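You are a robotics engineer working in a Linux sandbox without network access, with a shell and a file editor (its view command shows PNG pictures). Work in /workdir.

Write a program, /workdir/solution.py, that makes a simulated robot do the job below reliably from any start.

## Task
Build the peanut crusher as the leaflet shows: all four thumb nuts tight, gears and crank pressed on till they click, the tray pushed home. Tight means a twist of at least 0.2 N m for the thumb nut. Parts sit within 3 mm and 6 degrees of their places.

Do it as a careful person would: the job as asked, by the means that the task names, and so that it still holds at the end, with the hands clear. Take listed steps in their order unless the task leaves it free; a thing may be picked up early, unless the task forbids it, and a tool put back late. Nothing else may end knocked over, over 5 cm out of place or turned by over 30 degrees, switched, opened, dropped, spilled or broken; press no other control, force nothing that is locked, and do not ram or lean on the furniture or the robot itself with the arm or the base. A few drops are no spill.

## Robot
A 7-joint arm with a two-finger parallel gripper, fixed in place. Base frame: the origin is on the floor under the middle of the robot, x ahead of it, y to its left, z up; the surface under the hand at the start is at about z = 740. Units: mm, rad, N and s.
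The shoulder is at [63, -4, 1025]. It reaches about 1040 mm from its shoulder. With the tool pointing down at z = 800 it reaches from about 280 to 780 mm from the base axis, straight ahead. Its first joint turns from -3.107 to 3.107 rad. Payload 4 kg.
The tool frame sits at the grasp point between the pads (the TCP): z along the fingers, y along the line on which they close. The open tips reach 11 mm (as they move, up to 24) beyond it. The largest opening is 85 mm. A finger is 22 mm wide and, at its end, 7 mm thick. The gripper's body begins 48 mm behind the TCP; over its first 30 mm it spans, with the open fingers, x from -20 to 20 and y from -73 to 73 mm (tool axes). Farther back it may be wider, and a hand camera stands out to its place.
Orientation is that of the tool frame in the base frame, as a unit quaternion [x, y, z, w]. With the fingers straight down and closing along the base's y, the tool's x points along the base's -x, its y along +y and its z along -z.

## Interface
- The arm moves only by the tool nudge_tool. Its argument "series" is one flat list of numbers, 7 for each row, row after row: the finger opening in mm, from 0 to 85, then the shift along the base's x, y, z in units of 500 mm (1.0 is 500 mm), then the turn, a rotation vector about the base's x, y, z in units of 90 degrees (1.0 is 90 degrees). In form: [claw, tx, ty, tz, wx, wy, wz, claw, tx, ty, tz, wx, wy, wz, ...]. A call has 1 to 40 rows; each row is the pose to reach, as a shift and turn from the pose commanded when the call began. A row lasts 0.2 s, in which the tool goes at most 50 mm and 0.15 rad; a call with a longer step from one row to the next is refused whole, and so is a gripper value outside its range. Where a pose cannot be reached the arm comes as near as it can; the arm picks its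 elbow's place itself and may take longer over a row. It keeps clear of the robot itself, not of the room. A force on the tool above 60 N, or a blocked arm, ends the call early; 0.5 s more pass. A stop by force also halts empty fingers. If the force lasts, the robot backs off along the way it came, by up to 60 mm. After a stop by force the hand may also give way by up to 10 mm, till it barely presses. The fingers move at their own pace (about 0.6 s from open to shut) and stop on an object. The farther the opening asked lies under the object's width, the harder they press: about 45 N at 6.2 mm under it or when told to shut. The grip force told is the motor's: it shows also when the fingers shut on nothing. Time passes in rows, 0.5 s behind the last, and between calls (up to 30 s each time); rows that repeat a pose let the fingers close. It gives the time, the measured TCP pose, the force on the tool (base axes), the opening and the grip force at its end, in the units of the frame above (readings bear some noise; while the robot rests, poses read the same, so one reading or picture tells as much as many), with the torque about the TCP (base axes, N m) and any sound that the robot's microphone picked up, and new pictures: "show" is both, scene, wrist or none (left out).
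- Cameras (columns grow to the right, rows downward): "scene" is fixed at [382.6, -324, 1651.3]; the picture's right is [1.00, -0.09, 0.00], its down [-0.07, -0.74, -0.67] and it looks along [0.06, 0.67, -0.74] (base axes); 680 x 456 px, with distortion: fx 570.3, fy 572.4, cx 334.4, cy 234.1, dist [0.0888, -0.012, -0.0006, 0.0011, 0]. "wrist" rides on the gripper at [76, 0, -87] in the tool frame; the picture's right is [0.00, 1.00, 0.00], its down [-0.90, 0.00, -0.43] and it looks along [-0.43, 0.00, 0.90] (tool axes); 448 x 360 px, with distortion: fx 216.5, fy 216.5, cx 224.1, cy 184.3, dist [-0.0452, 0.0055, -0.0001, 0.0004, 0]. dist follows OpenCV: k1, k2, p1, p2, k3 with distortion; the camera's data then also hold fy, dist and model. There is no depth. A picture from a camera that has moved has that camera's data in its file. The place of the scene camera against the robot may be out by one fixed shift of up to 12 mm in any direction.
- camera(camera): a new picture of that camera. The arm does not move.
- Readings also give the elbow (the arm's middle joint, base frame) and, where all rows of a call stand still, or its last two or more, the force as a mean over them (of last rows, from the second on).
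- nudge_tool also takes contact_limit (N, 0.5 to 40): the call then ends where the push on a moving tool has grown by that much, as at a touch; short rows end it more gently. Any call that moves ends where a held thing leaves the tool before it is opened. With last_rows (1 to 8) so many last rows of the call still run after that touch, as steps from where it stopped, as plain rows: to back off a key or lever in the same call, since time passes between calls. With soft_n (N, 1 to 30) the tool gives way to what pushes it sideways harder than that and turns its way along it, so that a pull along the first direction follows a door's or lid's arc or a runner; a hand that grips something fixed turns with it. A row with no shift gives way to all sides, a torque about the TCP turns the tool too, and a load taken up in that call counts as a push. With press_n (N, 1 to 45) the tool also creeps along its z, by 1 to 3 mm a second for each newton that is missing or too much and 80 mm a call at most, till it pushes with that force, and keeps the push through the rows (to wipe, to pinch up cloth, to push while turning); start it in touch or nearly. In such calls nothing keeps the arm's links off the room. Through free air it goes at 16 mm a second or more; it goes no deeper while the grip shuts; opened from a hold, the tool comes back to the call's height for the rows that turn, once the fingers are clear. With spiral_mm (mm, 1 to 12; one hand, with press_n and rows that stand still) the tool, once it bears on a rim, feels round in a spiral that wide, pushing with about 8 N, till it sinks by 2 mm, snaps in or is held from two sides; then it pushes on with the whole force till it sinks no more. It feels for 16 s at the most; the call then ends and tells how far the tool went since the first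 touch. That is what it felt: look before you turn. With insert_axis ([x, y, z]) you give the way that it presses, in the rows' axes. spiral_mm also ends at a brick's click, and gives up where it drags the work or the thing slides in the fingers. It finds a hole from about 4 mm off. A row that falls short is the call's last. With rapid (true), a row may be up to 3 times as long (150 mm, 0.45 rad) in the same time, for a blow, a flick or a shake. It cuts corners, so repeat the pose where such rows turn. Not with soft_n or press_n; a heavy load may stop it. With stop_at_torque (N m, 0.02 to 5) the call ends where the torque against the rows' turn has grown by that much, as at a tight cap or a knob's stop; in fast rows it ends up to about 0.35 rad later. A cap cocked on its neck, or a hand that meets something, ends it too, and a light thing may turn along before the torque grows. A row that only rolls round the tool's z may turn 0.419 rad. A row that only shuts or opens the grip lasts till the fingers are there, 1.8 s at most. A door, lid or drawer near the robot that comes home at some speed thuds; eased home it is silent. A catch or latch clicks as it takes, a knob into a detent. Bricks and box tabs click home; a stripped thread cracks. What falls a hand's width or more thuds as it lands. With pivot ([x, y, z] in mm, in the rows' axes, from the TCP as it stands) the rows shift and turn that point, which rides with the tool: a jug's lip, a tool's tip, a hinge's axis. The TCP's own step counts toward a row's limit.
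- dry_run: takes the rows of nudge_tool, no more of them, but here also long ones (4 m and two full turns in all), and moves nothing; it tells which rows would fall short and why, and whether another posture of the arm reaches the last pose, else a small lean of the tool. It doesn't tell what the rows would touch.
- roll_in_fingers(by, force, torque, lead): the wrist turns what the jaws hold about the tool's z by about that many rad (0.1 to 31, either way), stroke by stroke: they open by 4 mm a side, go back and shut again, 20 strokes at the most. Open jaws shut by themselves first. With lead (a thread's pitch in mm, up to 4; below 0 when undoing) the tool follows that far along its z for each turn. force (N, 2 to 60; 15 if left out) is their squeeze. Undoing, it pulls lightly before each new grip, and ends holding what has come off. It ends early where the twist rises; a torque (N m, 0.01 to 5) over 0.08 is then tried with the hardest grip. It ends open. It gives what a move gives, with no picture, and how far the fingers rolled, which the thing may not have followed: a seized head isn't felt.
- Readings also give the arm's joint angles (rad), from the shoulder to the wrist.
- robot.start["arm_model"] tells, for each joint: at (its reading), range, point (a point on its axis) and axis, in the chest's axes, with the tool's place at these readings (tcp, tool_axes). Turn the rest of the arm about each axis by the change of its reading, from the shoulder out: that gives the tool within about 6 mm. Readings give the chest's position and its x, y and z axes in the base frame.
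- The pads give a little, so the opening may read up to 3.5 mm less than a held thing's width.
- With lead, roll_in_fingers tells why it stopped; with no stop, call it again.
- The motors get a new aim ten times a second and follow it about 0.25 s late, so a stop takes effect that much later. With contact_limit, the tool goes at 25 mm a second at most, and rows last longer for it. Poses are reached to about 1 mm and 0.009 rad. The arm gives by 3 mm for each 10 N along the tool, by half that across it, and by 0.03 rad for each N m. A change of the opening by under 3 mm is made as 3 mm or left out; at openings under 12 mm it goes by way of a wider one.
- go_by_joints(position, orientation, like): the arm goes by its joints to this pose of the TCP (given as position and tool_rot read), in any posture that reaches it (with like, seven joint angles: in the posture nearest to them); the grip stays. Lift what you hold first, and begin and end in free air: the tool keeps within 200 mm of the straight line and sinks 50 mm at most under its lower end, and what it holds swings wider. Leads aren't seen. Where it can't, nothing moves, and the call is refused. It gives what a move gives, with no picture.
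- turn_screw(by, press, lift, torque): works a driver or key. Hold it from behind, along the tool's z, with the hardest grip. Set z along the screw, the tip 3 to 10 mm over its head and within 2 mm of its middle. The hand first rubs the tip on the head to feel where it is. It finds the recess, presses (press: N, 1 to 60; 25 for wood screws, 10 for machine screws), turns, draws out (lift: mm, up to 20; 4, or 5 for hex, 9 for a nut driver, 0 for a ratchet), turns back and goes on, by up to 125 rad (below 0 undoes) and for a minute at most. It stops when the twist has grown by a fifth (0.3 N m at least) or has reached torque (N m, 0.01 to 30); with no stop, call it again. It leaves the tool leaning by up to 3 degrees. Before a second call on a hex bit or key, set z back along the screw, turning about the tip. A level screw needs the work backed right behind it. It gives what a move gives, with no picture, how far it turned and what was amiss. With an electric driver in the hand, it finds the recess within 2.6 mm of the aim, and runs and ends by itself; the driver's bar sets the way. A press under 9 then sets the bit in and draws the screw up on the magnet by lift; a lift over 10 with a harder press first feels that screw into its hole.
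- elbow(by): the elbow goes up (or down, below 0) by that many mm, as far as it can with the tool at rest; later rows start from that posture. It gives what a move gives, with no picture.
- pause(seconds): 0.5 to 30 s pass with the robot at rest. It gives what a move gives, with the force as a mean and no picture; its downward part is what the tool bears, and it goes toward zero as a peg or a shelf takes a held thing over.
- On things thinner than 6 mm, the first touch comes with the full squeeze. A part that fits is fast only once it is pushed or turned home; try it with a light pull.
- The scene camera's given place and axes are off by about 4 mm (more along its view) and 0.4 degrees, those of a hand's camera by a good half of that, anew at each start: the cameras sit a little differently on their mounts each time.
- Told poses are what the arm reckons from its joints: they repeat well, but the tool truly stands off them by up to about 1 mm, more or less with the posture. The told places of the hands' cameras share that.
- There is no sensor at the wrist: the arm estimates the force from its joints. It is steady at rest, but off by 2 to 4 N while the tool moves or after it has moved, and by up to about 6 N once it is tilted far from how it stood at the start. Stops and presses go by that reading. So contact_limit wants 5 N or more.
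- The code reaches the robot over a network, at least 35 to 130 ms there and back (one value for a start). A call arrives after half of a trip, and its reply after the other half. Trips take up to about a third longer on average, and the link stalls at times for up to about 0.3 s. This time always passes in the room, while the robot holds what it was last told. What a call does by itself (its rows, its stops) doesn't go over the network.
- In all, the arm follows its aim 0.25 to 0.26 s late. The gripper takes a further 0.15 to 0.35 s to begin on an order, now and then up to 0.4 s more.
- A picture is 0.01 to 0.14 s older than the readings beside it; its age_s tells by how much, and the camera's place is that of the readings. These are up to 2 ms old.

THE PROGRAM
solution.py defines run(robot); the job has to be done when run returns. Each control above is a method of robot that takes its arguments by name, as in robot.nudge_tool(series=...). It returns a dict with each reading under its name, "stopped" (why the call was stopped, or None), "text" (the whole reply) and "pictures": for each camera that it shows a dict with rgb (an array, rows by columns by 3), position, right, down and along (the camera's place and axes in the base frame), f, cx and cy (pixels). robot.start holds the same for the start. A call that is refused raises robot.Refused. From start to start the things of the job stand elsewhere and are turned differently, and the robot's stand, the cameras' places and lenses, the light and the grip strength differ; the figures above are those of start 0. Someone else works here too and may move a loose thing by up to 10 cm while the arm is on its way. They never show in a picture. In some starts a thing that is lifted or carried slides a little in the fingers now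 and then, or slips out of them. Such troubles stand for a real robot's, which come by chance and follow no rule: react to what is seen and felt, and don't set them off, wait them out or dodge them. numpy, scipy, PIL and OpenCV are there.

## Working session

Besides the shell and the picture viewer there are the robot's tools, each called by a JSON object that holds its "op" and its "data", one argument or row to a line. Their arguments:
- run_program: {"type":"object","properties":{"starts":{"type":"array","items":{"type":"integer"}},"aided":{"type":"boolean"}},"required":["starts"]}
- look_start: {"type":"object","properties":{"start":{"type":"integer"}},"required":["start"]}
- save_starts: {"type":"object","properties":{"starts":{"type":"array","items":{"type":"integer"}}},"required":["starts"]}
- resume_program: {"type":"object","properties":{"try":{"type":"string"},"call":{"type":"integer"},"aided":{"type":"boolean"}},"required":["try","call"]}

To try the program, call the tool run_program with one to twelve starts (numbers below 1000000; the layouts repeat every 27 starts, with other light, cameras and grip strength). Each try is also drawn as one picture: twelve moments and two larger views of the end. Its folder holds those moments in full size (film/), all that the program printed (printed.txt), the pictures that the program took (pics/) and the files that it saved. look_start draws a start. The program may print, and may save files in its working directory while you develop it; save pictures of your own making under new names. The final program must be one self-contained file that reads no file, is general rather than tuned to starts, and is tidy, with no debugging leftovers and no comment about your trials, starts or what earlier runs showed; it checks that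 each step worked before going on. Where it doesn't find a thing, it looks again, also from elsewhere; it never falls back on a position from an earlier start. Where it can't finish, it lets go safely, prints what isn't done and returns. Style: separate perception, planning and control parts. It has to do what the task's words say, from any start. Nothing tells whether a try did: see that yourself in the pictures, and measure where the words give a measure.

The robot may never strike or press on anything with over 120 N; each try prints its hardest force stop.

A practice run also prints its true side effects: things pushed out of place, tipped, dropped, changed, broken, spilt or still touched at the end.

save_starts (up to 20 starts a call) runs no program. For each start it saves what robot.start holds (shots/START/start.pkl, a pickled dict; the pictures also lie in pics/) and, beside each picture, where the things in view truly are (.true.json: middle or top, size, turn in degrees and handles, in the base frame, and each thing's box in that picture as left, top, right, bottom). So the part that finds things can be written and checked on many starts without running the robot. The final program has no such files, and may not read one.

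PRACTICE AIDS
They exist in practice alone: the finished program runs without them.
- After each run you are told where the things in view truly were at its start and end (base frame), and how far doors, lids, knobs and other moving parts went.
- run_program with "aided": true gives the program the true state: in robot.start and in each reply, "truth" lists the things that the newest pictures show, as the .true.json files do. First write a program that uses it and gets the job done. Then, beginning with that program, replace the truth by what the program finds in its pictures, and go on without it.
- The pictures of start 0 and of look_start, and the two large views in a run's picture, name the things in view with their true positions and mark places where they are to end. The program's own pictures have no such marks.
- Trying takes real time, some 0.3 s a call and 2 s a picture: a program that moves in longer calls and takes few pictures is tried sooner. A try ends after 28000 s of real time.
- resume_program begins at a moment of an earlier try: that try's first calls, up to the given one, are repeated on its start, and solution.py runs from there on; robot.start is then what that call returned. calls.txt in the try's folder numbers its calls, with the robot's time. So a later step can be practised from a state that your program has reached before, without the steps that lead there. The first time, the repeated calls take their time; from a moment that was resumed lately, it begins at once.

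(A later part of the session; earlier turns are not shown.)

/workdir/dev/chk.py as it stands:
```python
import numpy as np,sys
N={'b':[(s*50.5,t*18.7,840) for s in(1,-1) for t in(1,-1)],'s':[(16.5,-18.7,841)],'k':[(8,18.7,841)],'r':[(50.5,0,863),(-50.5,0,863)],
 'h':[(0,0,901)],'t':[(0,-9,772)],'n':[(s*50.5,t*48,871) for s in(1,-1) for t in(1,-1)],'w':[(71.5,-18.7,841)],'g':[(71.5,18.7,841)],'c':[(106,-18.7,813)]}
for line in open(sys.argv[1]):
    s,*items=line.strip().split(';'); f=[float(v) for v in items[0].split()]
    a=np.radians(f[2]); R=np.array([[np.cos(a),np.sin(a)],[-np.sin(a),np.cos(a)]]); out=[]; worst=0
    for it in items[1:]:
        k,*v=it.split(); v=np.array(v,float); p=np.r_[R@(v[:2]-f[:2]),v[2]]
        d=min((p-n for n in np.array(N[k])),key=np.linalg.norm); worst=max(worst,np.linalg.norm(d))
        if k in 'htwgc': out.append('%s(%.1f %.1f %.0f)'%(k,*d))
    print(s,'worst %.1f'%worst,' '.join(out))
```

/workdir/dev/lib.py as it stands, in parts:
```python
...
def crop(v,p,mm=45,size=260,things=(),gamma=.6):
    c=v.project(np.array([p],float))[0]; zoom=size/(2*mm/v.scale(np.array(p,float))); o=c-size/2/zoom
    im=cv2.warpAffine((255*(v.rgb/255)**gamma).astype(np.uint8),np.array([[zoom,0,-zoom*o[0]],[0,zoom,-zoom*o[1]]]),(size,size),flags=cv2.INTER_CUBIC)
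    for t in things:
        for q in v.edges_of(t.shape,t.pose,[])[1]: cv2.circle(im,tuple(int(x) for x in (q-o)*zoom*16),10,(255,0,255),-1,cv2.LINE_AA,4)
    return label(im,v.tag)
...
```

View /tmp/ends37.png

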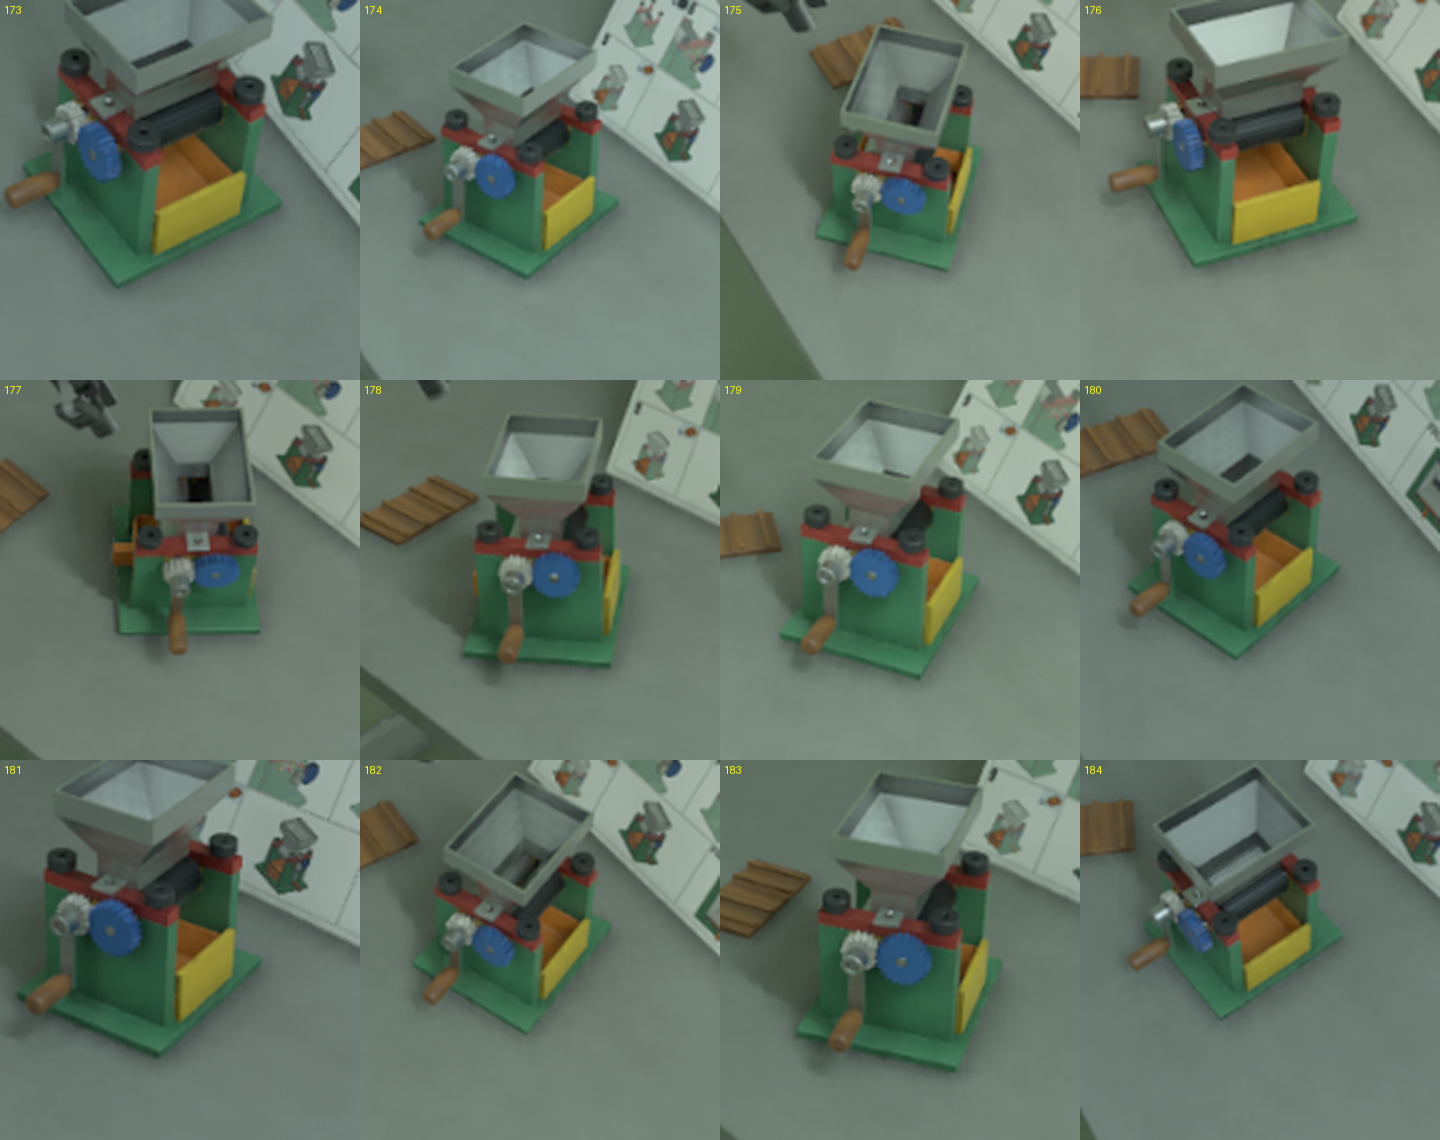

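```bash
cd /workdir/runs; python3 - <<'EOF'
from PIL import Image, ImageDraw
import glob
fs=sorted(glob.glob('037_start177/pics/*_wrist.png'))[-9:]
W=Image.new('RGB',(448*3,360*3))
for i,f in enumerate(fs):
    c=Image.open(f).convert('RGB'); ImageDraw.Draw(c).text((4,4),f[-13:],fill='yellow'); W.paste(c,(i%3*448,i//3*360))
W.save('/tmp/v.png')
EOF
```

```text
(no output)
```

View /tmp/v.png

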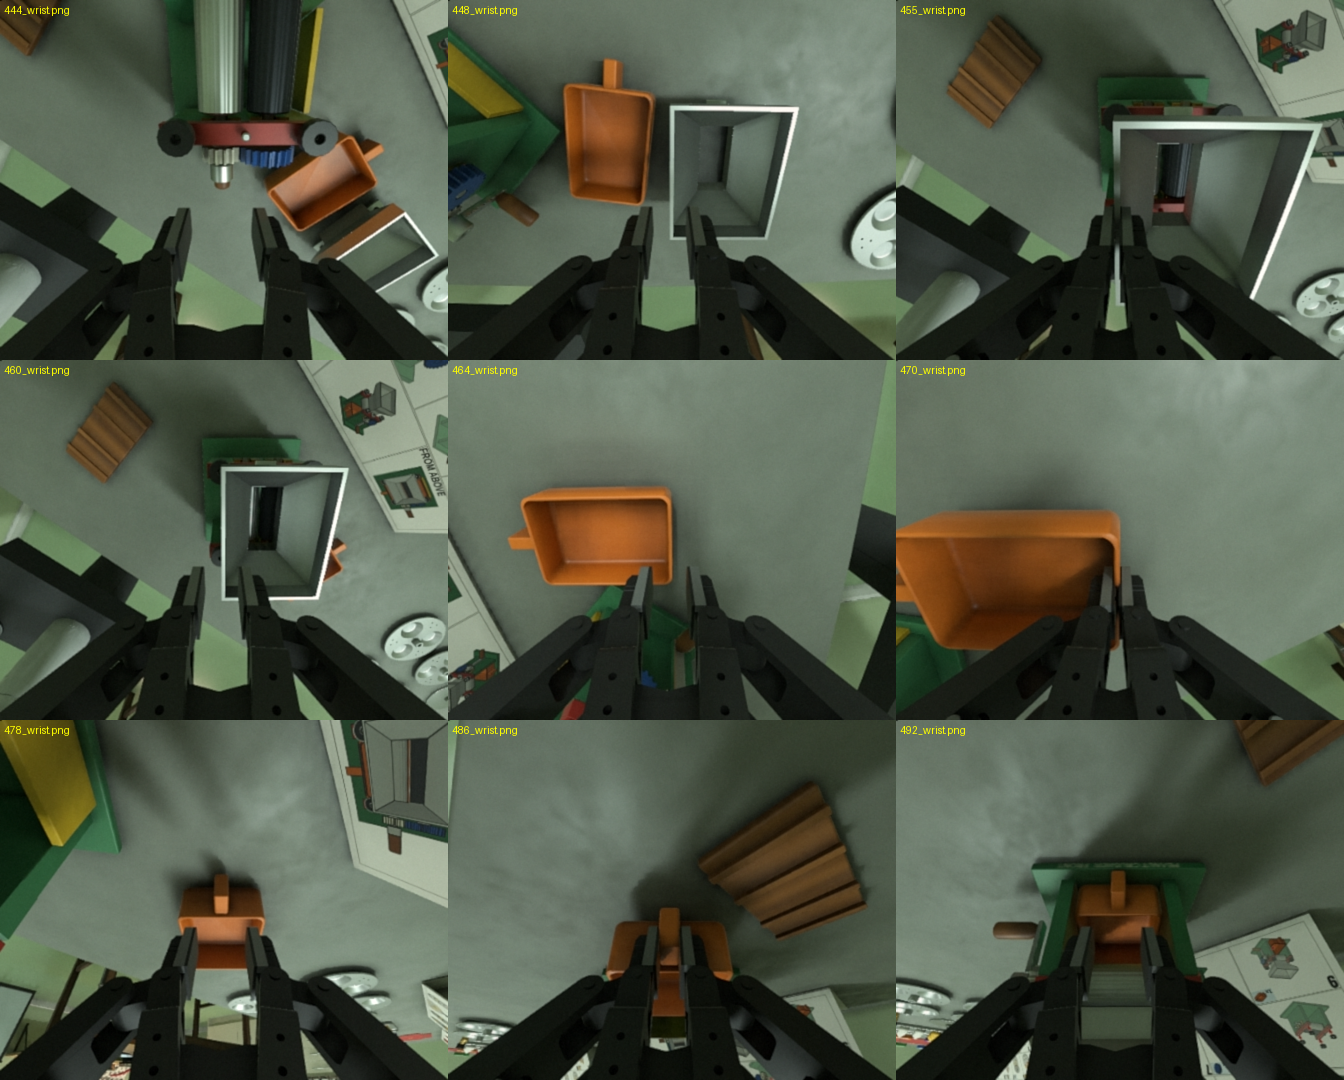

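{"op": "run_program", "data": {
  "starts": [185,186,187,188,189,190,191,192,193,194,195,196]
}}

```text
start 185: the program ran to its end; ended at 1458 s after 422 calls; force stops 0; side effects: none; picture: runs/038_start185/film.png
truly, at the start (base frame, mm): crusher frame middle [630.0, 225.0, 805.0], turned -52.0 degrees; bearing block middle [280.0, 399.0, 752.0], turned -140.0 degrees; bearing block middle [250.0, 355.0, 752.0], turned -79.0 degrees; bearing block middle [435.0, 529.0, 752.0], turned 88.0 degrees; bearing block middle [489.0, 471.0, 752.0], turned -126.0 degrees; long silver roller middle [434.0, 302.0, 765.0], turned -119.0 degrees; short black roller middle [462.0, 370.0, 765.0], turned -119.0 degrees; clamp bar middle [538.0, 72.0, 751.0], turned 8.0 degrees; clamp bar middle [349.0, 618.0, 751.0], turned -58.0 degrees; hopper middle [1012.0, 158.0, 780.0], turned 107.0 degrees; catch tray middle [803.0, 51.0, 760.0], turned 32.0 degrees; thumb nut middle [599.0, 398.0, 747.0], turned 73.0 degrees; thumb nut middle [456.0, 158.0, 747.0], turned -118.0 degrees; thumb nut middle [396.0, 501.0, 747.0], turned -123.0 degrees; thumb nut middle [649.0, 430.0, 747.0], turned 43.0 degrees; small white gear middle [758.0, -105.0, 746.0], turned -38.0 degrees
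truly, at the end (base frame, mm): crusher frame middle [609.0, 250.0, 805.0], turned -104.0 degrees; bearing block middle [604.0, 303.0, 840.0], turned -104.0 degrees; bearing block middle [580.0, 205.0, 840.0], turned -104.0 degrees; long silver roller middle [588.0, 240.0, 841.0], turned 166.0 degrees; short black roller middle [625.0, 239.0, 841.0], turned 166.0 degrees; clamp bar middle [597.0, 202.0, 863.0], turned 76.0 degrees; clamp bar middle [621.0, 299.0, 863.0], turned -103.0 degrees; hopper middle [609.0, 250.0, 901.0], turned 76.0 degrees; catch tray middle [600.0, 252.0, 772.0], turned -104.0 degrees; thumb nut middle [644.0, 190.0, 871.0], turned 41.0 degrees; thumb nut middle [668.0, 287.0, 871.0], turned -134.0 degrees; thumb nut middle [551.0, 213.0, 871.0], turned 176.0 degrees; thumb nut middle [574.0, 310.0, 871.0], turned 15.0 degrees; small white gear middle [575.0, 187.0, 841.0], turned 166.0 degrees; large blue gear middle [611.0, 178.0, 841.0], turned -14.0 degrees; crank middle [566.0, 153.0, 813.0], turned 165.0 degrees
The peanut crusher is built.

start 186: the program ran to its end; ended at 1386 s after 384 calls; force stops 0; side effects: none; picture: runs/038_start186/film.png
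truly, at the start (base frame, mm): crusher frame middle [608.0, 52.0, 805.0], turned -130.0 degrees; bearing block middle [166.0, 365.0, 752.0], turned 3.0 degrees; bearing block middle [480.0, 383.0, 752.0], turned -176.0 degrees; bearing block middle [677.0, 176.0, 752.0], turned -105.0 degrees; bearing block middle [534.0, 199.0, 752.0], turned -93.0 degrees; long silver roller middle [373.0, 208.0, 765.0], turned -153.0 degrees; short black roller middle [433.0, 248.0, 765.0], turned -153.0 degrees; clamp bar middle [585.0, 287.0, 751.0], turned 70.0 degrees; clamp bar middle [557.0, 563.0, 751.0], turned -167.0 degrees; hopper middle [867.0, -99.0, 780.0], turned -46.0 degrees; catch tray middle [828.0, 62.0, 760.0], turned -44.0 degrees; thumb nut middle [588.0, 440.0, 747.0], turned 152.0 degrees; thumb nut middle [227.0, 282.0, 747.0], turned -138.0 degrees; thumb nut middle [296.0, 176.0, 747.0], turned -112.0 degrees; thumb nut middle [355.0, 393.0, 747.0], turned 147.0 degrees; small white gear middle [709.0, 228.0, 746.0], turned -51.0 degrees
truly, at the end (base frame, mm): crusher frame middle [610.0, 54.0, 805.0], turned -129.0 degrees; bearing block middle [628.0, 104.0, 840.0], turned -129.0 degrees; bearing block middle [564.0, 26.0, 840.0], turned -129.0 degrees; long silver roller middle [586.0, 54.0, 841.0], turned 141.0 degrees; short black roller middle [621.0, 37.0, 841.0], turned 141.0 degrees; clamp bar middle [579.0, 14.0, 863.0], turned 51.0 degrees; clamp bar middle [642.0, 93.0, 863.0], turned -129.0 degrees; hopper middle [611.0, 52.0, 901.0], turned -129.0 degrees; catch tray middle [603.0, 59.0, 772.0], turned -129.0 degrees; thumb nut middle [616.0, -15.0, 871.0], turned 95.0 degrees; thumb nut middle [679.0, 62.0, 871.0], turned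 143.0 degrees; thumb nut middle [605.0, 123.0, 871.0], turned -147.0 degrees; thumb nut middle [542.0, 45.0, 871.0], turned 59.0 degrees; small white gear middle [552.0, 11.0, 841.0], turned -39.0 degrees; large blue gear middle [581.0, -12.0, 841.0], turned -39.0 degrees; crank middle [529.0, -15.0, 813.0], turned 140.0 degrees
The peanut crusher is built.

start 187: the program ran to its end; ended at 1450 s after 397 calls; force stops 0; side effects: none; picture: runs/038_start187/film.png
truly, at the start (base frame, mm): crusher frame middle [518.0, -267.0, 805.0], turned -176.0 degrees; bearing block middle [299.0, -162.0, 752.0], turned 21.0 degrees; bearing block middle [389.0, 53.0, 752.0], turned -9.0 degrees; bearing block middle [586.0, 43.0, 752.0], turned 83.0 degrees; bearing block middle [384.0, 155.0, 752.0], turned -55.0 degrees; long silver roller middle [379.0, -69.0, 765.0], turned 171.0 degrees; short black roller middle [451.0, -72.0, 765.0], turned 171.0 degrees; clamp bar middle [619.0, -94.0, 751.0], turned 27.0 degrees; clamp bar middle [490.0, 103.0, 751.0], turned 172.0 degrees; hopper middle [590.0, -668.0, 780.0], turned -27.0 degrees; catch tray middle [544.0, -482.0, 760.0], turned -178.0 degrees; thumb nut middle [306.0, -243.0, 747.0], turned 22.0 degrees; thumb nut middle [286.0, 81.0, 747.0], turned -129.0 degrees; thumb nut middle [619.0, 120.0, 747.0], turned 163.0 degrees; thumb nut middle [696.0, 202.0, 747.0], turned 133.0 degrees; small white gear middle [382.0, -326.0, 746.0], turned 169.0 degrees
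truly, at the end (base frame, mm): crusher frame middle [521.0, -267.0, 805.0], turned -176.0 degrees; bearing block middle [570.0, -245.0, 840.0], turned 4.0 degrees; bearing block middle [470.0, -252.0, 840.0], turned -176.0 degrees; long silver roller middle [505.0, -249.0, 841.0], turned 94.0 degrees; short black roller middle [516.0, -286.0, 841.0], turned 94.0 degrees; clamp bar middle [472.0, -271.0, 863.0], turned 4.0 degrees; clamp bar middle [572.0, -265.0, 863.0], turned -176.0 degrees; hopper middle [521.0, -268.0, 901.0], turned 4.0 degrees; catch tray middle [520.0, -258.0, 772.0], turned -176.0 degrees; thumb nut middle [575.0, -312.0, 871.0], turned 23.0 degrees; thumb nut middle [568.0, -216.0, 871.0], turned 173.0 degrees; thumb nut middle [475.0, -319.0, 871.0], turned 89.0 degrees; thumb nut middle [468.0, -223.0, 871.0], turned 67.0 degrees; small white gear middle [450.0, -253.0, 841.0], turned -86.0 degrees; large blue gear middle [453.0, -290.0, 841.0], turned 94.0 degrees; crank middle [416.0, -255.0, 813.0], turned 93.0 degrees
The peanut crusher is built.

start 188: the program ran to its end; ended at 1394 s after 388 calls; force stops 0; side effects: none; picture: runs/038_start188/film.png
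truly, at the start (base frame, mm): crusher frame middle [495.0, -30.0, 805.0], turned -92.0 degrees; bearing block middle [561.0, 190.0, 752.0], turned 83.0 degrees; bearing block middle [298.0, -8.0, 752.0], turned -65.0 degrees; bearing block middle [352.0, 411.0, 752.0], turned 11.0 degrees; bearing block middle [653.0, 331.0, 752.0], turned -101.0 degrees; long silver roller middle [419.0, 174.0, 765.0], turned 176.0 degrees; short black roller middle [492.0, 179.0, 765.0], turned 176.0 degrees; clamp bar middle [613.0, 96.0, 751.0], turned -79.0 degrees; clamp bar middle [539.0, 313.0, 751.0], turned -107.0 degrees; hopper middle [528.0, -385.0, 780.0], turned -77.0 degrees; catch tray middle [448.0, -230.0, 760.0], turned -63.0 degrees; thumb nut middle [345.0, 108.0, 747.0], turned -76.0 degrees; thumb nut middle [515.0, 401.0, 747.0], turned 42.0 degrees; thumb nut middle [420.0, 310.0, 747.0], turned 62.0 degrees; thumb nut middle [625.0, 234.0, 747.0], turned -129.0 degrees; small white gear middle [294.0, 153.0, 746.0], turned 2.0 degrees
truly, at the end (base frame, mm): crusher frame middle [485.0, -31.0, 805.0], turned -144.0 degrees; bearing block middle [516.0, 13.0, 840.0], turned -145.0 degrees; bearing block middle [434.0, -45.0, 840.0], turned -145.0 degrees; long silver roller middle [462.0, -25.0, 841.0], turned 125.0 degrees; short black roller middle [491.0, -50.0, 841.0], turned 126.0 degrees; clamp bar middle [526.0, -1.0, 863.0], turned -144.0 degrees; clamp bar middle [444.0, -60.0, 863.0], turned -144.0 degrees; hopper middle [486.0, -31.0, 901.0], turned 36.0 degrees; catch tray middle [481.0, -23.0, 772.0], turned -144.0 degrees; thumb nut middle [498.0, 37.0, 871.0], turned -106.0 degrees; thumb nut middle [554.0, -41.0, 871.0], turned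 -11.0 degrees; thumb nut middle [417.0, -21.0, 871.0], turned 5.0 degrees; thumb nut middle [473.0, -99.0, 871.0], turned 169.0 degrees; small white gear middle [418.0, -57.0, 841.0], turned 125.0 degrees; large blue gear middle [439.0, -87.0, 841.0], turned 126.0 degrees; crank middle [388.0, -75.0, 813.0], turned 125.0 degrees
The peanut crusher is built.

start 189: the program ran to its end; ended at 1516 s after 468 calls; force stops 0; side effects: none; picture: runs/038_start189/film.png
truly, at the start (base frame, mm): crusher frame middle [484.0, 393.0, 805.0], turned -35.0 degrees; bearing block middle [629.0, 454.0, 752.0], turned 178.0 degrees; bearing block middle [431.0, 264.0, 752.0], turned -120.0 degrees; bearing block middle [199.0, 567.0, 752.0], turned 168.0 degrees; bearing block middle [93.0, 558.0, 752.0], turned -154.0 degrees; long silver roller middle [310.0, 492.0, 765.0], turned -139.0 degrees; short black roller middle [358.0, 545.0, 765.0], turned -139.0 degrees; clamp bar middle [228.0, 460.0, 751.0], turned -132.0 degrees; clamp bar middle [505.0, 577.0, 751.0], turned -142.0 degrees; hopper middle [773.0, 133.0, 780.0], turned -111.0 degrees; catch tray middle [681.0, 327.0, 760.0], turned -69.0 degrees; thumb nut middle [329.0, 812.0, 747.0], turned 119.0 degrees; thumb nut middle [166.0, 676.0, 747.0], turned 153.0 degrees; thumb nut middle [419.0, 632.0, 747.0], turned -52.0 degrees; thumb nut middle [319.0, 701.0, 747.0], turned 24.0 degrees; small white gear middle [823.0, 281.0, 746.0], turned -140.0 degrees
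truly, at the end (base frame, mm): crusher frame middle [486.0, 397.0, 805.0], turned -75.0 degrees; bearing block middle [456.0, 441.0, 840.0], turned 105.0 degrees; bearing block middle [482.0, 344.0, 840.0], turned 105.0 degrees; long silver roller middle [472.0, 378.0, 841.0], turned -165.0 degrees; short black roller middle [506.0, 396.0, 841.0], turned -165.0 degrees; clamp bar middle [499.0, 348.0, 863.0], turned -75.0 degrees; clamp bar middle [474.0, 446.0, 863.0], turned -75.0 degrees; hopper middle [487.0, 398.0, 901.0], turned -75.0 degrees; catch tray middle [477.0, 396.0, 772.0], turned -75.0 degrees; thumb nut middle [427.0, 433.0, 871.0], turned 113.0 degrees; thumb nut middle [546.0, 361.0, 871.0], turned 90.0 degrees; thumb nut middle [453.0, 337.0, 871.0], turned -93.0 degrees; thumb nut middle [520.0, 458.0, 871.0], turned -18.0 degrees; small white gear middle [486.0, 325.0, 841.0], turned -165.0 degrees; large blue gear middle [522.0, 335.0, 841.0], turned -165.0 degrees; crank middle [495.0, 291.0, 813.0], turned -166.0 degrees
Trying again: the bearing block was missed.
The peanut crusher is built.

start 190: the program ran to its end; ended at 1516 s after 453 calls; force stops 0; side effects: none; picture: runs/038_start190/film.png
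truly, at the start (base frame, mm): crusher frame middle [610.0, 362.0, 805.0], turned -145.0 degrees; bearing block middle [331.0, 377.0, 752.0], turned -155.0 degrees; bearing block middle [144.0, 535.0, 752.0], turned 11.0 degrees; bearing block middle [449.0, 292.0, 752.0], turned -164.0 degrees; long silver roller middle [398.0, 426.0, 765.0], turned -134.0 degrees; short black roller middle [442.0, 484.0, 765.0], turned -134.0 degrees; clamp bar middle [273.0, 471.0, 751.0], turned -60.0 degrees; clamp bar middle [396.0, 606.0, 751.0], turned 112.0 degrees; hopper middle [966.0, 287.0, 780.0], turned -3.0 degrees; catch tray middle [708.0, 202.0, 760.0], turned 124.0 degrees; thumb nut middle [498.0, 538.0, 747.0], turned 82.0 degrees; thumb nut middle [305.0, 316.0, 747.0], turned 157.0 degrees; thumb nut middle [206.0, 638.0, 747.0], turned -172.0 degrees; thumb nut middle [535.0, 606.0, 747.0], turned -128.0 degrees; small white gear middle [584.0, 147.0, 746.0], turned 86.0 degrees; large blue gear middle [665.0, 2.0, 746.0], turned -120.0 degrees
truly, at the end (base frame, mm): crusher frame middle [567.0, 333.0, 805.0], turned -89.0 degrees; bearing block middle [549.0, 282.0, 840.0], turned -89.0 degrees; bearing block middle [547.0, 383.0, 840.0], turned -89.0 degrees; long silver roller middle [548.0, 317.0, 841.0], turned -179.0 degrees; short black roller middle [585.0, 326.0, 841.0], turned -179.0 degrees; clamp bar middle [567.0, 282.0, 863.0], turned -89.0 degrees; clamp bar middle [565.0, 383.0, 863.0], turned 91.0 degrees; hopper middle [567.0, 332.0, 901.0], turned 91.0 degrees; catch tray middle [558.0, 334.0, 772.0], turned -89.0 degrees; thumb nut middle [520.0, 282.0, 871.0], turned 43.0 degrees; thumb nut middle [614.0, 383.0, 871.0], turned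 134.0 degrees; thumb nut middle [616.0, 283.0, 871.0], turned 130.0 degrees; thumb nut middle [518.0, 382.0, 871.0], turned -178.0 degrees; small white gear middle [549.0, 263.0, 841.0], turned -179.0 degrees; large blue gear middle [586.0, 263.0, 841.0], turned -179.0 degrees; crank middle [549.0, 228.0, 813.0], turned 180.0 degrees
Trying again: the bearing block was missed.
The peanut crusher is built.

start 191: the program ran to its end; ended at 1428 s after 403 calls; force stops 0; side effects: none; picture: runs/038_start191/film.png
truly, at the start (base frame, mm): crusher frame middle [699.0, 167.0, 805.0], turned 148.0 degrees; bearing block middle [398.0, 430.0, 752.0], turned 163.0 degrees; bearing block middle [598.0, -34.0, 752.0], turned -148.0 degrees; bearing block middle [515.0, 363.0, 752.0], turned 112.0 degrees; bearing block middle [407.0, 149.0, 752.0], turned 12.0 degrees; long silver roller middle [386.0, 247.0, 765.0], turned -137.0 degrees; short black roller middle [433.0, 302.0, 765.0], turned -137.0 degrees; clamp bar middle [597.0, 303.0, 751.0], turned -66.0 degrees; clamp bar middle [416.0, 621.0, 751.0], turned -11.0 degrees; hopper middle [880.0, -126.0, 780.0], turned -44.0 degrees; catch tray middle [845.0, 56.0, 760.0], turned -53.0 degrees; thumb nut middle [333.0, 436.0, 747.0], turned 62.0 degrees; thumb nut middle [512.0, 97.0, 747.0], turned -177.0 degrees; thumb nut middle [216.0, 365.0, 747.0], turned -166.0 degrees; thumb nut middle [356.0, 502.0, 747.0], turned 81.0 degrees; small white gear middle [486.0, 188.0, 746.0], turned 61.0 degrees
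truly, at the end (base frame, mm): crusher frame middle [642.0, 155.0, 805.0], turned -137.0 degrees; bearing block middle [619.0, 107.0, 840.0], turned -136.0 degrees; bearing block middle [593.0, 135.0, 840.0], turned 43.0 degrees; bearing block middle [666.0, 203.0, 840.0], turned 43.0 degrees; long silver roller middle [618.0, 159.0, 841.0], turned 133.0 degrees; short black roller middle [650.0, 137.0, 841.0], turned 133.0 degrees; clamp bar middle [605.0, 121.0, 863.0], turned -137.0 degrees; clamp bar middle [678.0, 190.0, 863.0], turned -137.0 degrees; hopper middle [643.0, 155.0, 901.0], turned 43.0 degrees; catch tray middle [636.0, 161.0, 772.0], turned -137.0 degrees; thumb nut middle [573.0, 156.0, 871.0], turned -1.0 degrees; thumb nut middle [712.0, 155.0, 871.0], turned 162.0 degrees; thumb nut middle [646.0, 224.0, 871.0], turned 132.0 degrees; thumb nut middle [639.0, 86.0, 871.0], turned 16.0 degrees; small white gear middle [579.0, 121.0, 841.0], turned 133.0 degrees; large blue gear middle [605.0, 94.0, 841.0], turned -47.0 degrees
The peanut crusher is built.

start 192: the program ran to its end; ended at 1871 s after 540 calls; force stops 0; side effects: none; picture: runs/038_start192/film.png
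truly, at the start (base frame, mm): crusher frame middle [705.0, -56.0, 805.0], turned -107.0 degrees; bearing block middle [508.0, 224.0, 752.0], turned 45.0 degrees; bearing block middle [503.0, -140.0, 752.0], turned 88.0 degrees; bearing block middle [694.0, 85.0, 752.0], turned 117.0 degrees; bearing block middle [464.0, -45.0, 752.0], turned 17.0 degrees; long silver roller middle [494.0, 93.0, 765.0], turned -178.0 degrees; short black roller middle [566.0, 104.0, 765.0], turned -178.0 degrees; clamp bar middle [750.0, 215.0, 751.0], turned 169.0 degrees; clamp bar middle [603.0, 370.0, 751.0], turned -88.0 degrees; hopper middle [573.0, -384.0, 780.0], turned 119.0 degrees; catch tray middle [676.0, -220.0, 760.0], turned 93.0 degrees; thumb nut middle [607.0, 430.0, 747.0], turned -151.0 degrees; thumb nut middle [456.0, 249.0, 747.0], turned 166.0 degrees; thumb nut middle [632.0, 305.0, 747.0], turned -178.0 degrees; thumb nut middle [523.0, 295.0, 747.0], turned 60.0 degrees; small white gear middle [540.0, -60.0, 746.0], turned -140.0 degrees
truly, at the end (base frame, mm): crusher frame middle [664.0, -51.0, 805.0], turned -123.0 degrees; bearing block middle [621.0, -83.0, 840.0], turned 56.0 degrees; bearing block middle [677.0, 1.0, 840.0], turned 56.0 degrees; long silver roller middle [640.0, -54.0, 841.0], turned 146.0 degrees; short black roller middle [676.0, -67.0, 841.0], turned 147.0 degrees; clamp bar middle [691.0, -9.0, 863.0], turned 57.0 degrees; clamp bar middle [636.0, -93.0, 863.0], turned -124.0 degrees; hopper middle [664.0, -51.0, 901.0], turned 57.0 degrees; catch tray middle [656.0, -46.0, 772.0], turned -123.0 degrees; thumb nut middle [651.0, 17.0, 871.0], turned 163.0 degrees; thumb nut middle [677.0, -120.0, 871.0], turned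 132.0 degrees; thumb nut middle [597.0, -67.0, 871.0], turned 7.0 degrees; small white gear middle [610.0, -99.0, 841.0], turned -34.0 degrees; large blue gear middle [642.0, -120.0, 841.0], turned -33.0 degrees; crank middle [590.0, -128.0, 813.0], turned 145.0 degrees; roller rest middle [529.0, 110.0, 746.0], turned -88.0 degrees
Trying again: a part slipped out of the fingers.
Trying again: a part slipped out of the fingers.
Trying again: the small white gear is not where it was.
Trying again: a part slipped out of the fingers.
Trying again: a part slipped out of the fingers.
The peanut crusher is built.

start 193: the program ran to its end; ended at 1440 s after 411 calls; force stops 0; side effects: none; picture: runs/038_start193/film.png
truly, at the start (base frame, mm): crusher frame middle [445.0, 39.0, 805.0], turned 38.0 degrees; bearing block middle [287.0, -106.0, 752.0], turned -179.0 degrees; bearing block middle [464.0, 494.0, 752.0], turned 118.0 degrees; bearing block middle [364.0, 376.0, 752.0], turned -88.0 degrees; bearing block middle [398.0, 456.0, 752.0], turned -89.0 degrees; long silver roller middle [407.0, 254.0, 765.0], turned -172.0 degrees; short black roller middle [477.0, 272.0, 765.0], turned -172.0 degrees; clamp bar middle [484.0, 393.0, 751.0], turned -96.0 degrees; clamp bar middle [593.0, 166.0, 751.0], turned 9.0 degrees; hopper middle [566.0, -270.0, 780.0], turned -82.0 degrees; catch tray middle [507.0, -134.0, 760.0], turned -94.0 degrees; thumb nut middle [533.0, 509.0, 747.0], turned -148.0 degrees; thumb nut middle [717.0, 234.0, 747.0], turned 137.0 degrees; thumb nut middle [312.0, 314.0, 747.0], turned 161.0 degrees; thumb nut middle [618.0, 405.0, 747.0], turned -15.0 degrees; small white gear middle [408.0, -245.0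, 746.0], turned -60.0 degrees
truly, at the end (base frame, mm): crusher frame middle [454.0, 73.0, 805.0], turned -132.0 degrees; bearing block middle [474.0, 122.0, 840.0], turned -132.0 degrees; bearing block middle [407.0, 48.0, 840.0], turned -132.0 degrees; long silver roller middle [430.0, 74.0, 841.0], turned 138.0 degrees; short black roller middle [464.0, 55.0, 841.0], turned 138.0 degrees; clamp bar middle [421.0, 35.0, 863.0], turned -132.0 degrees; clamp bar middle [488.0, 110.0, 863.0], turned 48.0 degrees; hopper middle [455.0, 73.0, 901.0], turned 48.0 degrees; catch tray middle [447.0, 79.0, 772.0], turned -133.0 degrees; thumb nut middle [523.0, 78.0, 871.0], turned 153.0 degrees; thumb nut middle [452.0, 142.0, 871.0], turned 121.0 degrees; thumb nut middle [456.0, 3.0, 871.0], turned 91.0 degrees; thumb nut middle [385.0, 68.0, 871.0], turned -67.0 degrees; small white gear middle [393.0, 33.0, 841.0], turned 138.0 degrees; large blue gear middle [422.0, 8.0, 841.0], turned -42.0 degrees; crank middle [370.0, 7.0, 813.0], turned 130.0 degrees
The peanut crusher is built.

start 194: the program ran to its end; ended at 1465 s after 389 calls; force stops 0; side effects: none; picture: runs/038_start194/film.png
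truly, at the start (base frame, mm): crusher frame middle [565.0, 267.0, 805.0], turned 38.0 degrees; bearing block middle [210.0, 243.0, 752.0], turned 76.0 degrees; bearing block middle [237.0, 300.0, 752.0], turned -85.0 degrees; bearing block middle [401.0, 198.0, 752.0], turned -10.0 degrees; bearing block middle [149.0, 390.0, 752.0], turned 29.0 degrees; long silver roller middle [315.0, 329.0, 765.0], turned -145.0 degrees; short black roller middle [369.0, 378.0, 765.0], turned -145.0 degrees; clamp bar middle [269.0, 512.0, 751.0], turned -42.0 degrees; clamp bar middle [424.0, 468.0, 751.0], turned 2.0 degrees; hopper middle [813.0, -3.0, 780.0], turned 175.0 degrees; catch tray middle [717.0, 150.0, 760.0], turned -39.0 degrees; thumb nut middle [135.0, 535.0, 747.0], turned 85.0 degrees; thumb nut middle [241.0, 590.0, 747.0], turned -161.0 degrees; thumb nut middle [489.0, 550.0, 747.0], turned -94.0 degrees; thumb nut middle [577.0, 436.0, 747.0], turned 127.0 degrees; small white gear middle [297.0, 219.0, 746.0], turned -130.0 degrees
truly, at the end (base frame, mm): crusher frame middle [567.0, 265.0, 805.0], turned -89.0 degrees; bearing block middle [547.0, 315.0, 840.0], turned 91.0 degrees; bearing block middle [549.0, 214.0, 840.0], turned -89.0 degrees; long silver roller middle [548.0, 249.0, 841.0], turned -179.0 degrees; short black roller middle [586.0, 259.0, 841.0], turned -179.0 degrees; clamp bar middle [567.0, 215.0, 863.0], turned -89.0 degrees; clamp bar middle [566.0, 315.0, 863.0], turned -89.0 degrees; hopper middle [567.0, 266.0, 901.0], turned -89.0 degrees; catch tray middle [558.0, 265.0, 772.0], turned -89.0 degrees; thumb nut middle [614.0, 316.0, 871.0], turned 8.0 degrees; thumb nut middle [616.0, 216.0, 871.0], turned 123.0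 degrees; thumb nut middle [518.0, 314.0, 871.0], turned -160.0 degrees; thumb nut middle [520.0, 214.0, 871.0], turned 107.0 degrees; small white gear middle [549.0, 195.0, 841.0], turned 1.0 degrees; large blue gear middle [587.0, 196.0, 841.0], turned -179.0 degrees; crank middle [550.0, 160.0, 813.0], turned 180.0 degrees
Trying again: the bearing block was missed.
The peanut crusher is built.

start 195: the program ran to its end; ended at 1417 s after 371 calls; force stops 0; side effects: none; picture: runs/038_start195/film.png
truly, at the start (base frame, mm): crusher frame middle [643.0, 85.0, 805.0], turned -143.0 degrees; bearing block middle [306.0, 148.0, 752.0], turned 97.0 degrees; bearing block middle [387.0, 401.0, 752.0], turned 0.0 degrees; bearing block middle [442.0, 118.0, 752.0], turned -80.0 degrees; bearing block middle [209.0, 310.0, 752.0], turned -105.0 degrees; long silver roller middle [364.0, 207.0, 765.0], turned -113.0 degrees; short black roller middle [384.0, 276.0, 765.0], turned -113.0 degrees; clamp bar middle [512.0, 291.0, 751.0], turned -140.0 degrees; clamp bar middle [409.0, 554.0, 751.0], turned -112.0 degrees; hopper middle [900.0, 81.0, 780.0], turned -127.0 degrees; catch tray middle [773.0, 186.0, 760.0], turned -129.0 degrees; thumb nut middle [476.0, 411.0, 747.0], turned -62.0 degrees; thumb nut middle [294.0, 443.0, 747.0], turned -123.0 degrees; thumb nut middle [306.0, 387.0, 747.0], turned -63.0 degrees; thumb nut middle [330.0, 477.0, 747.0], turned 1.0 degrees; small white gear middle [506.0, 189.0, 746.0], turned -166.0 degrees
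truly, at the end (base frame, mm): crusher frame middle [646.0, 85.0, 805.0], turned -142.0 degrees; bearing block middle [674.0, 130.0, 840.0], turned 38.0 degrees; bearing block middle [595.0, 69.0, 840.0], turned -142.0 degrees; long silver roller middle [622.0, 90.0, 841.0], turned 128.0 degrees; short black roller middle [653.0, 66.0, 841.0], turned 128.0 degrees; clamp bar middle [607.0, 54.0, 863.0], turned -142.0 degrees; clamp bar middle [687.0, 116.0, 863.0], turned -142.0 degrees; hopper middle [647.0, 85.0, 901.0], turned -142.0 degrees; catch tray middle [640.0, 92.0, 772.0], turned -142.0 degrees; thumb nut middle [636.0, 16.0, 871.0], turned -113.0 degrees; thumb nut middle [715.0, 78.0, 871.0], turned 168.0 degrees; thumb nut middle [656.0, 154.0, 871.0], turned -120.0 degrees; thumb nut middle [577.0, 92.0, 871.0], turned -68.0 degrees; small white gear middle [579.0, 57.0, 841.0], turned -52.0 degrees; large blue gear middle [603.0, 27.0, 841.0], turned 128.0 degrees; crank middle [551.0, 36.0, 813.0], turned 127.0 degrees
The peanut crusher is built.

start 196: the program ran to its end; ended at 1531 s after 444 calls; force stops 0; side effects: none; picture: runs/038_start196/film.png
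truly, at the start (base frame, mm): crusher frame middle [665.0, 187.0, 805.0], turned -49.0 degrees; bearing block middle [529.0, 98.0, 752.0], turned 57.0 degrees; bearing block middle [503.0, 56.0, 752.0], turned 102.0 degrees; bearing block middle [410.0, 401.0, 752.0], turned 107.0 degrees; bearing block middle [469.0, 135.0, 752.0], turned 178.0 degrees; long silver roller middle [466.0, 266.0, 765.0], turned -139.0 degrees; short black roller middle [515.0, 320.0, 765.0], turned -139.0 degrees; clamp bar middle [581.0, 407.0, 751.0], turned 177.0 degrees; clamp bar middle [502.0, 558.0, 751.0], turned 67.0 degrees; hopper middle [897.0, -88.0, 780.0], turned -146.0 degrees; catch tray middle [862.0, 106.0, 760.0], turned -48.0 degrees; thumb nut middle [420.0, 174.0, 747.0], turned -146.0 degrees; thumb nut middle [650.0, 357.0, 747.0], turned -155.0 degrees; thumb nut middle [235.0, 399.0, 747.0], turned -152.0 degrees; thumb nut middle [312.0, 462.0, 747.0], turned 41.0 degrees; small white gear middle [736.0, -41.0, 746.0], turned -53.0 degrees
truly, at the end (base frame, mm): crusher frame middle [641.0, 173.0, 805.0], turned -136.0 degrees; bearing block middle [690.0, 195.0, 840.0], turned 44.0 degrees; bearing block middle [592.0, 151.0, 840.0], turned 44.0 degrees; bearing block middle [618.0, 125.0, 840.0], turned 44.0 degrees; bearing block middle [664.0, 222.0, 840.0], turned -136.0 degrees; long silver roller middle [617.0, 176.0, 841.0], turned 134.0 degrees; short black roller middle [649.0, 155.0, 841.0], turned 134.0 degrees; clamp bar middle [604.0, 138.0, 863.0], turned -136.0 degrees; clamp bar middle [677.0, 208.0, 863.0], turned 44.0 degrees; hopper middle [641.0, 174.0, 901.0], turned -136.0 degrees; catch tray middle [633.0, 179.0, 772.0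], turned -136.0 degrees; thumb nut middle [643.0, 243.0, 871.0], turned -173.0 degrees; thumb nut middle [638.0, 104.0, 871.0], turned 171.0 degrees; thumb nut middle [710.0, 174.0, 871.0], turned 141.0 degrees; thumb nut middle [571.0, 173.0, 871.0], turned -17.0 degrees; small white gear middle [578.0, 138.0, 841.0], turned 134.0 degrees
Trying again: the large blue gear was missed.
The peanut crusher is built.
```

```bash
cd /workdir/dev; cat > /tmp/e38.txt <<'EOF'
185;609 250 -104;b 604 303 840;b 580 205 840;s 588 240 841;k 625 239 841;r 597 202 863;r 621 299 863;h 609 250 901;t 600 252 772;n 644 190 871;n 668 287 871;n 551 213 871;n 574 310 871;w 575 187 841;g 611 178 841;c 566 153 813
186;610 54 -129;b 628 104 840;b 564 26 840;s 586 54 841;k 621 37 841;r 579 14 863;r 642 93 863;h 611 52 901;t 603 59 772;n 616 -15 871;n 679 62 871;n 605 123 871;n 542 45 871;w 552 11 841;g 581 -12 841;c 529 -15 813
187;521 -267 -176;b 570 -245 840;b 470 -252 840;s 505 -249 841;k 516 -286 841;r 472 -271 863;r 572 -265 863;h 521 -268 901;t 520 -258 772;n 575 -312 871;n 568 -216 871;n 475 -319 871;n 468 -223 871;w 450 -253 841;g 453 -290 841;c 416 -255 813
188;485 -31 -144;b 516 13 840;b 434 -45 840;s 462 -25 841;k 491 -50 841;r 526 -1 863;r 444 -60 863;h 486 -31 901;t 481 -23 772;n 498 37 871;n 554 -41 871;n 417 -21 871;n 473 -99 871;w 418 -57 841;g 439 -87 841;c 388 -75 813
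189;486 397 -75;b 456 441 840;b 482 344 840;s 472 378 841;k 506 396 841;r 499 348 863;r 474 446 863;h 487 398 901;t 477 396 772;n 427 433 871;n 546 361 871;n 453 337 871;n 520 458 871;w 486 325 841;g 522 335 841;c 495 291 813
190;567 333 -89;b 549 282 840;b 547 383 840;s 548 317 841;k 585 326 841;r 567 282 863;r 565 383 863;h 567 332 901;t 558 334 772;n 520 282 871;n 614 383 871;n 616 283 871;n 518 382 871;w 549 263 841;g 586 263 841;c 549 228 813
191;642 155 -137;b 619 107 840;b 593 135 840;b 666 203 840;s 618 159 841;k 650 137 841;r 605 121 863;r 678 190 863;h 643 155 901;t 636 161 772;n 573 156 871;n 712 155 871;n 646 224 871;n 639 86 871;w 579 121 841;g 605 94 841
192;664 -51 -123;b 621 -83 840;b 677 1 840;s 640 -54 841;k 676 -67 841;r 691 -9 863;r 636 -93 863;h 664 -51 901;t 656 -46 772;n 651 17 871;n 677 -120 871;n 597 -67 871;w 610 -99 841;g 642 -120 841;c 590 -128 813
193;454 73 -132;b 474 122 840;b 407 48 840;s 430 74 841;k 464 55 841;r 421 35 863;r 488 110 863;h 455 73 901;t 447 79 772;n 523 78 871;n 452 142 871;n 456 3 871;n 385 68 871;w 393 33 841;g 422 8 841;c 370 7 813
194;567 265 -89;b 547 315 840;b 549 214 840;s 548 249 841;k 586 259 841;r 567 215 863;r 566 315 863;h 567 266 901;t 558 265 772;n 614 316 871;n 616 216 871;n 518 314 871;n 520 214 871;w 549 195 841;g 587 196 841;c 550 160 813
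195;646 85 -142;b 674 130 840;b 595 69 840;s 622 90 841;k 653 66 841;r 607 54 863;r 687 116 863;h 647 85 901;t 640 92 772;n 636 16 871;n 715 78 871;n 656 154 871;n 577 92 871;w 579 57 841;g 603 27 841;c 551 36 813
196;641 173 -136;b 690 195 840;b 592 151 840;b 618 125 840;b 664 222 840;s 617 176 841;k 649 155 841;r 604 138 863;r 677 208 863;h 641 174 901;t 633 179 772;n 643 243 871;n 638 104 871;n 710 174 871;n 571 173 871;w 578 138 841
EOF
python3 chk.py /tmp/e38.txt
cat > ends.py <<'EOF'
from PIL import Image, ImageDraw
import glob, sys, numpy as np, cv2
W=Image.new('RGB',(1440,1140))
for i,d in enumerate(sorted(glob.glob(f'/workdir/runs/{sys.argv[1]}_start*'))):
    f=sorted(glob.glob(d+'/film/*.png'))[-1]; im=Image.open(f).convert('RGB')
    a=np.asarray(im).astype(np.float32); g=a/np.median(a.reshape(-1,3),axis=0)
    r=((g[...,0]>1.9*g[...,1])&(g[...,0]>1.9*g[...,2])&(a[...,0]>45)).astype(np.float32); r=cv2.GaussianBlur(r,(0,0),18)
    y,x=np.unravel_index(r.argmax(),r.shape)
    c=im.crop((x-72,y-66,x+72,y+86)).resize((360,380),Image.LANCZOS); c=Image.fromarray((255*(np.asarray(c)/255)**0.7).astype(np.uint8)); ImageDraw.Draw(c).text((4,4),d[-3:],fill='yellow'); W.paste(c,(i%4*360,i//4*380))
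W.save('/tmp/ends.png')
EOF
python3 ends.py 038; cmp /workdir/solution.py /workdir/runs/038_start185/solution.py && echo same
```

```text
185 worst 2.3 h(0.0 0.0 0) t(0.2 -0.2 0) w(-2.1 1.0 0) g(-2.1 0.7 0) c(-1.5 0.4 0)
186 worst 2.2 h(0.9 2.0 0) t(0.5 0.4 0) w(-1.6 0.7 0) g(-2.0 0.3 0) c(-1.4 -0.8 0)
187 worst 2.2 h(0.1 1.0 0) t(0.4 -0.0 0) w(-1.6 -0.2 0) g(-2.1 -0.5 0) c(-2.1 -0.6 0)
188 worst 3.2 h(-0.8 0.6 0) t(-1.5 0.2 0) w(-2.0 0.4 0) g(-1.4 -0.4 0) c(-1.7 -2.7 0)
189 worst 2.3 h(-0.7 1.2 0) t(-1.4 0.0 0) w(-2.0 0.1 0) g(-2.3 0.0 0) c(-1.3 -0.0 0)
190 worst 1.9 h(1.0 -0.0 0) t(-1.2 0.0 0) w(-1.8 -0.5 0) g(-1.2 -0.9 0) c(-1.3 -1.1 0)
191 worst 2.9 h(-0.7 0.7 0) t(0.3 0.5 0) w(-2.2 0.6 0) g(-2.8 0.7 0)
192 worst 1.9 h(0.0 0.0 0) t(0.2 -0.4 0) w(-1.8 -0.4 0) g(-1.6 0.4 0) c(-1.1 -1.4 0)
193 worst 2.1 h(-0.7 0.7 0) t(0.2 -0.2 0) w(-1.0 0.1 0) g(-1.8 1.0 0) c(-0.7 0.4 0)
194 worst 2.2 h(-1.0 0.0 0) t(-0.2 0.0 0) w(-1.8 -0.5 0) g(-2.2 0.1 0) c(-1.3 -0.1 0)
195 worst 2.0 h(-0.8 0.6 0) t(0.4 -0.2 0) w(-1.5 -0.5 0) g(-1.9 0.5 0) c(-1.0 -1.2 0)
196 worst 1.9 h(-0.7 -0.7 0) t(1.6 -0.9 0) w(-1.9 0.1 0)
same
```

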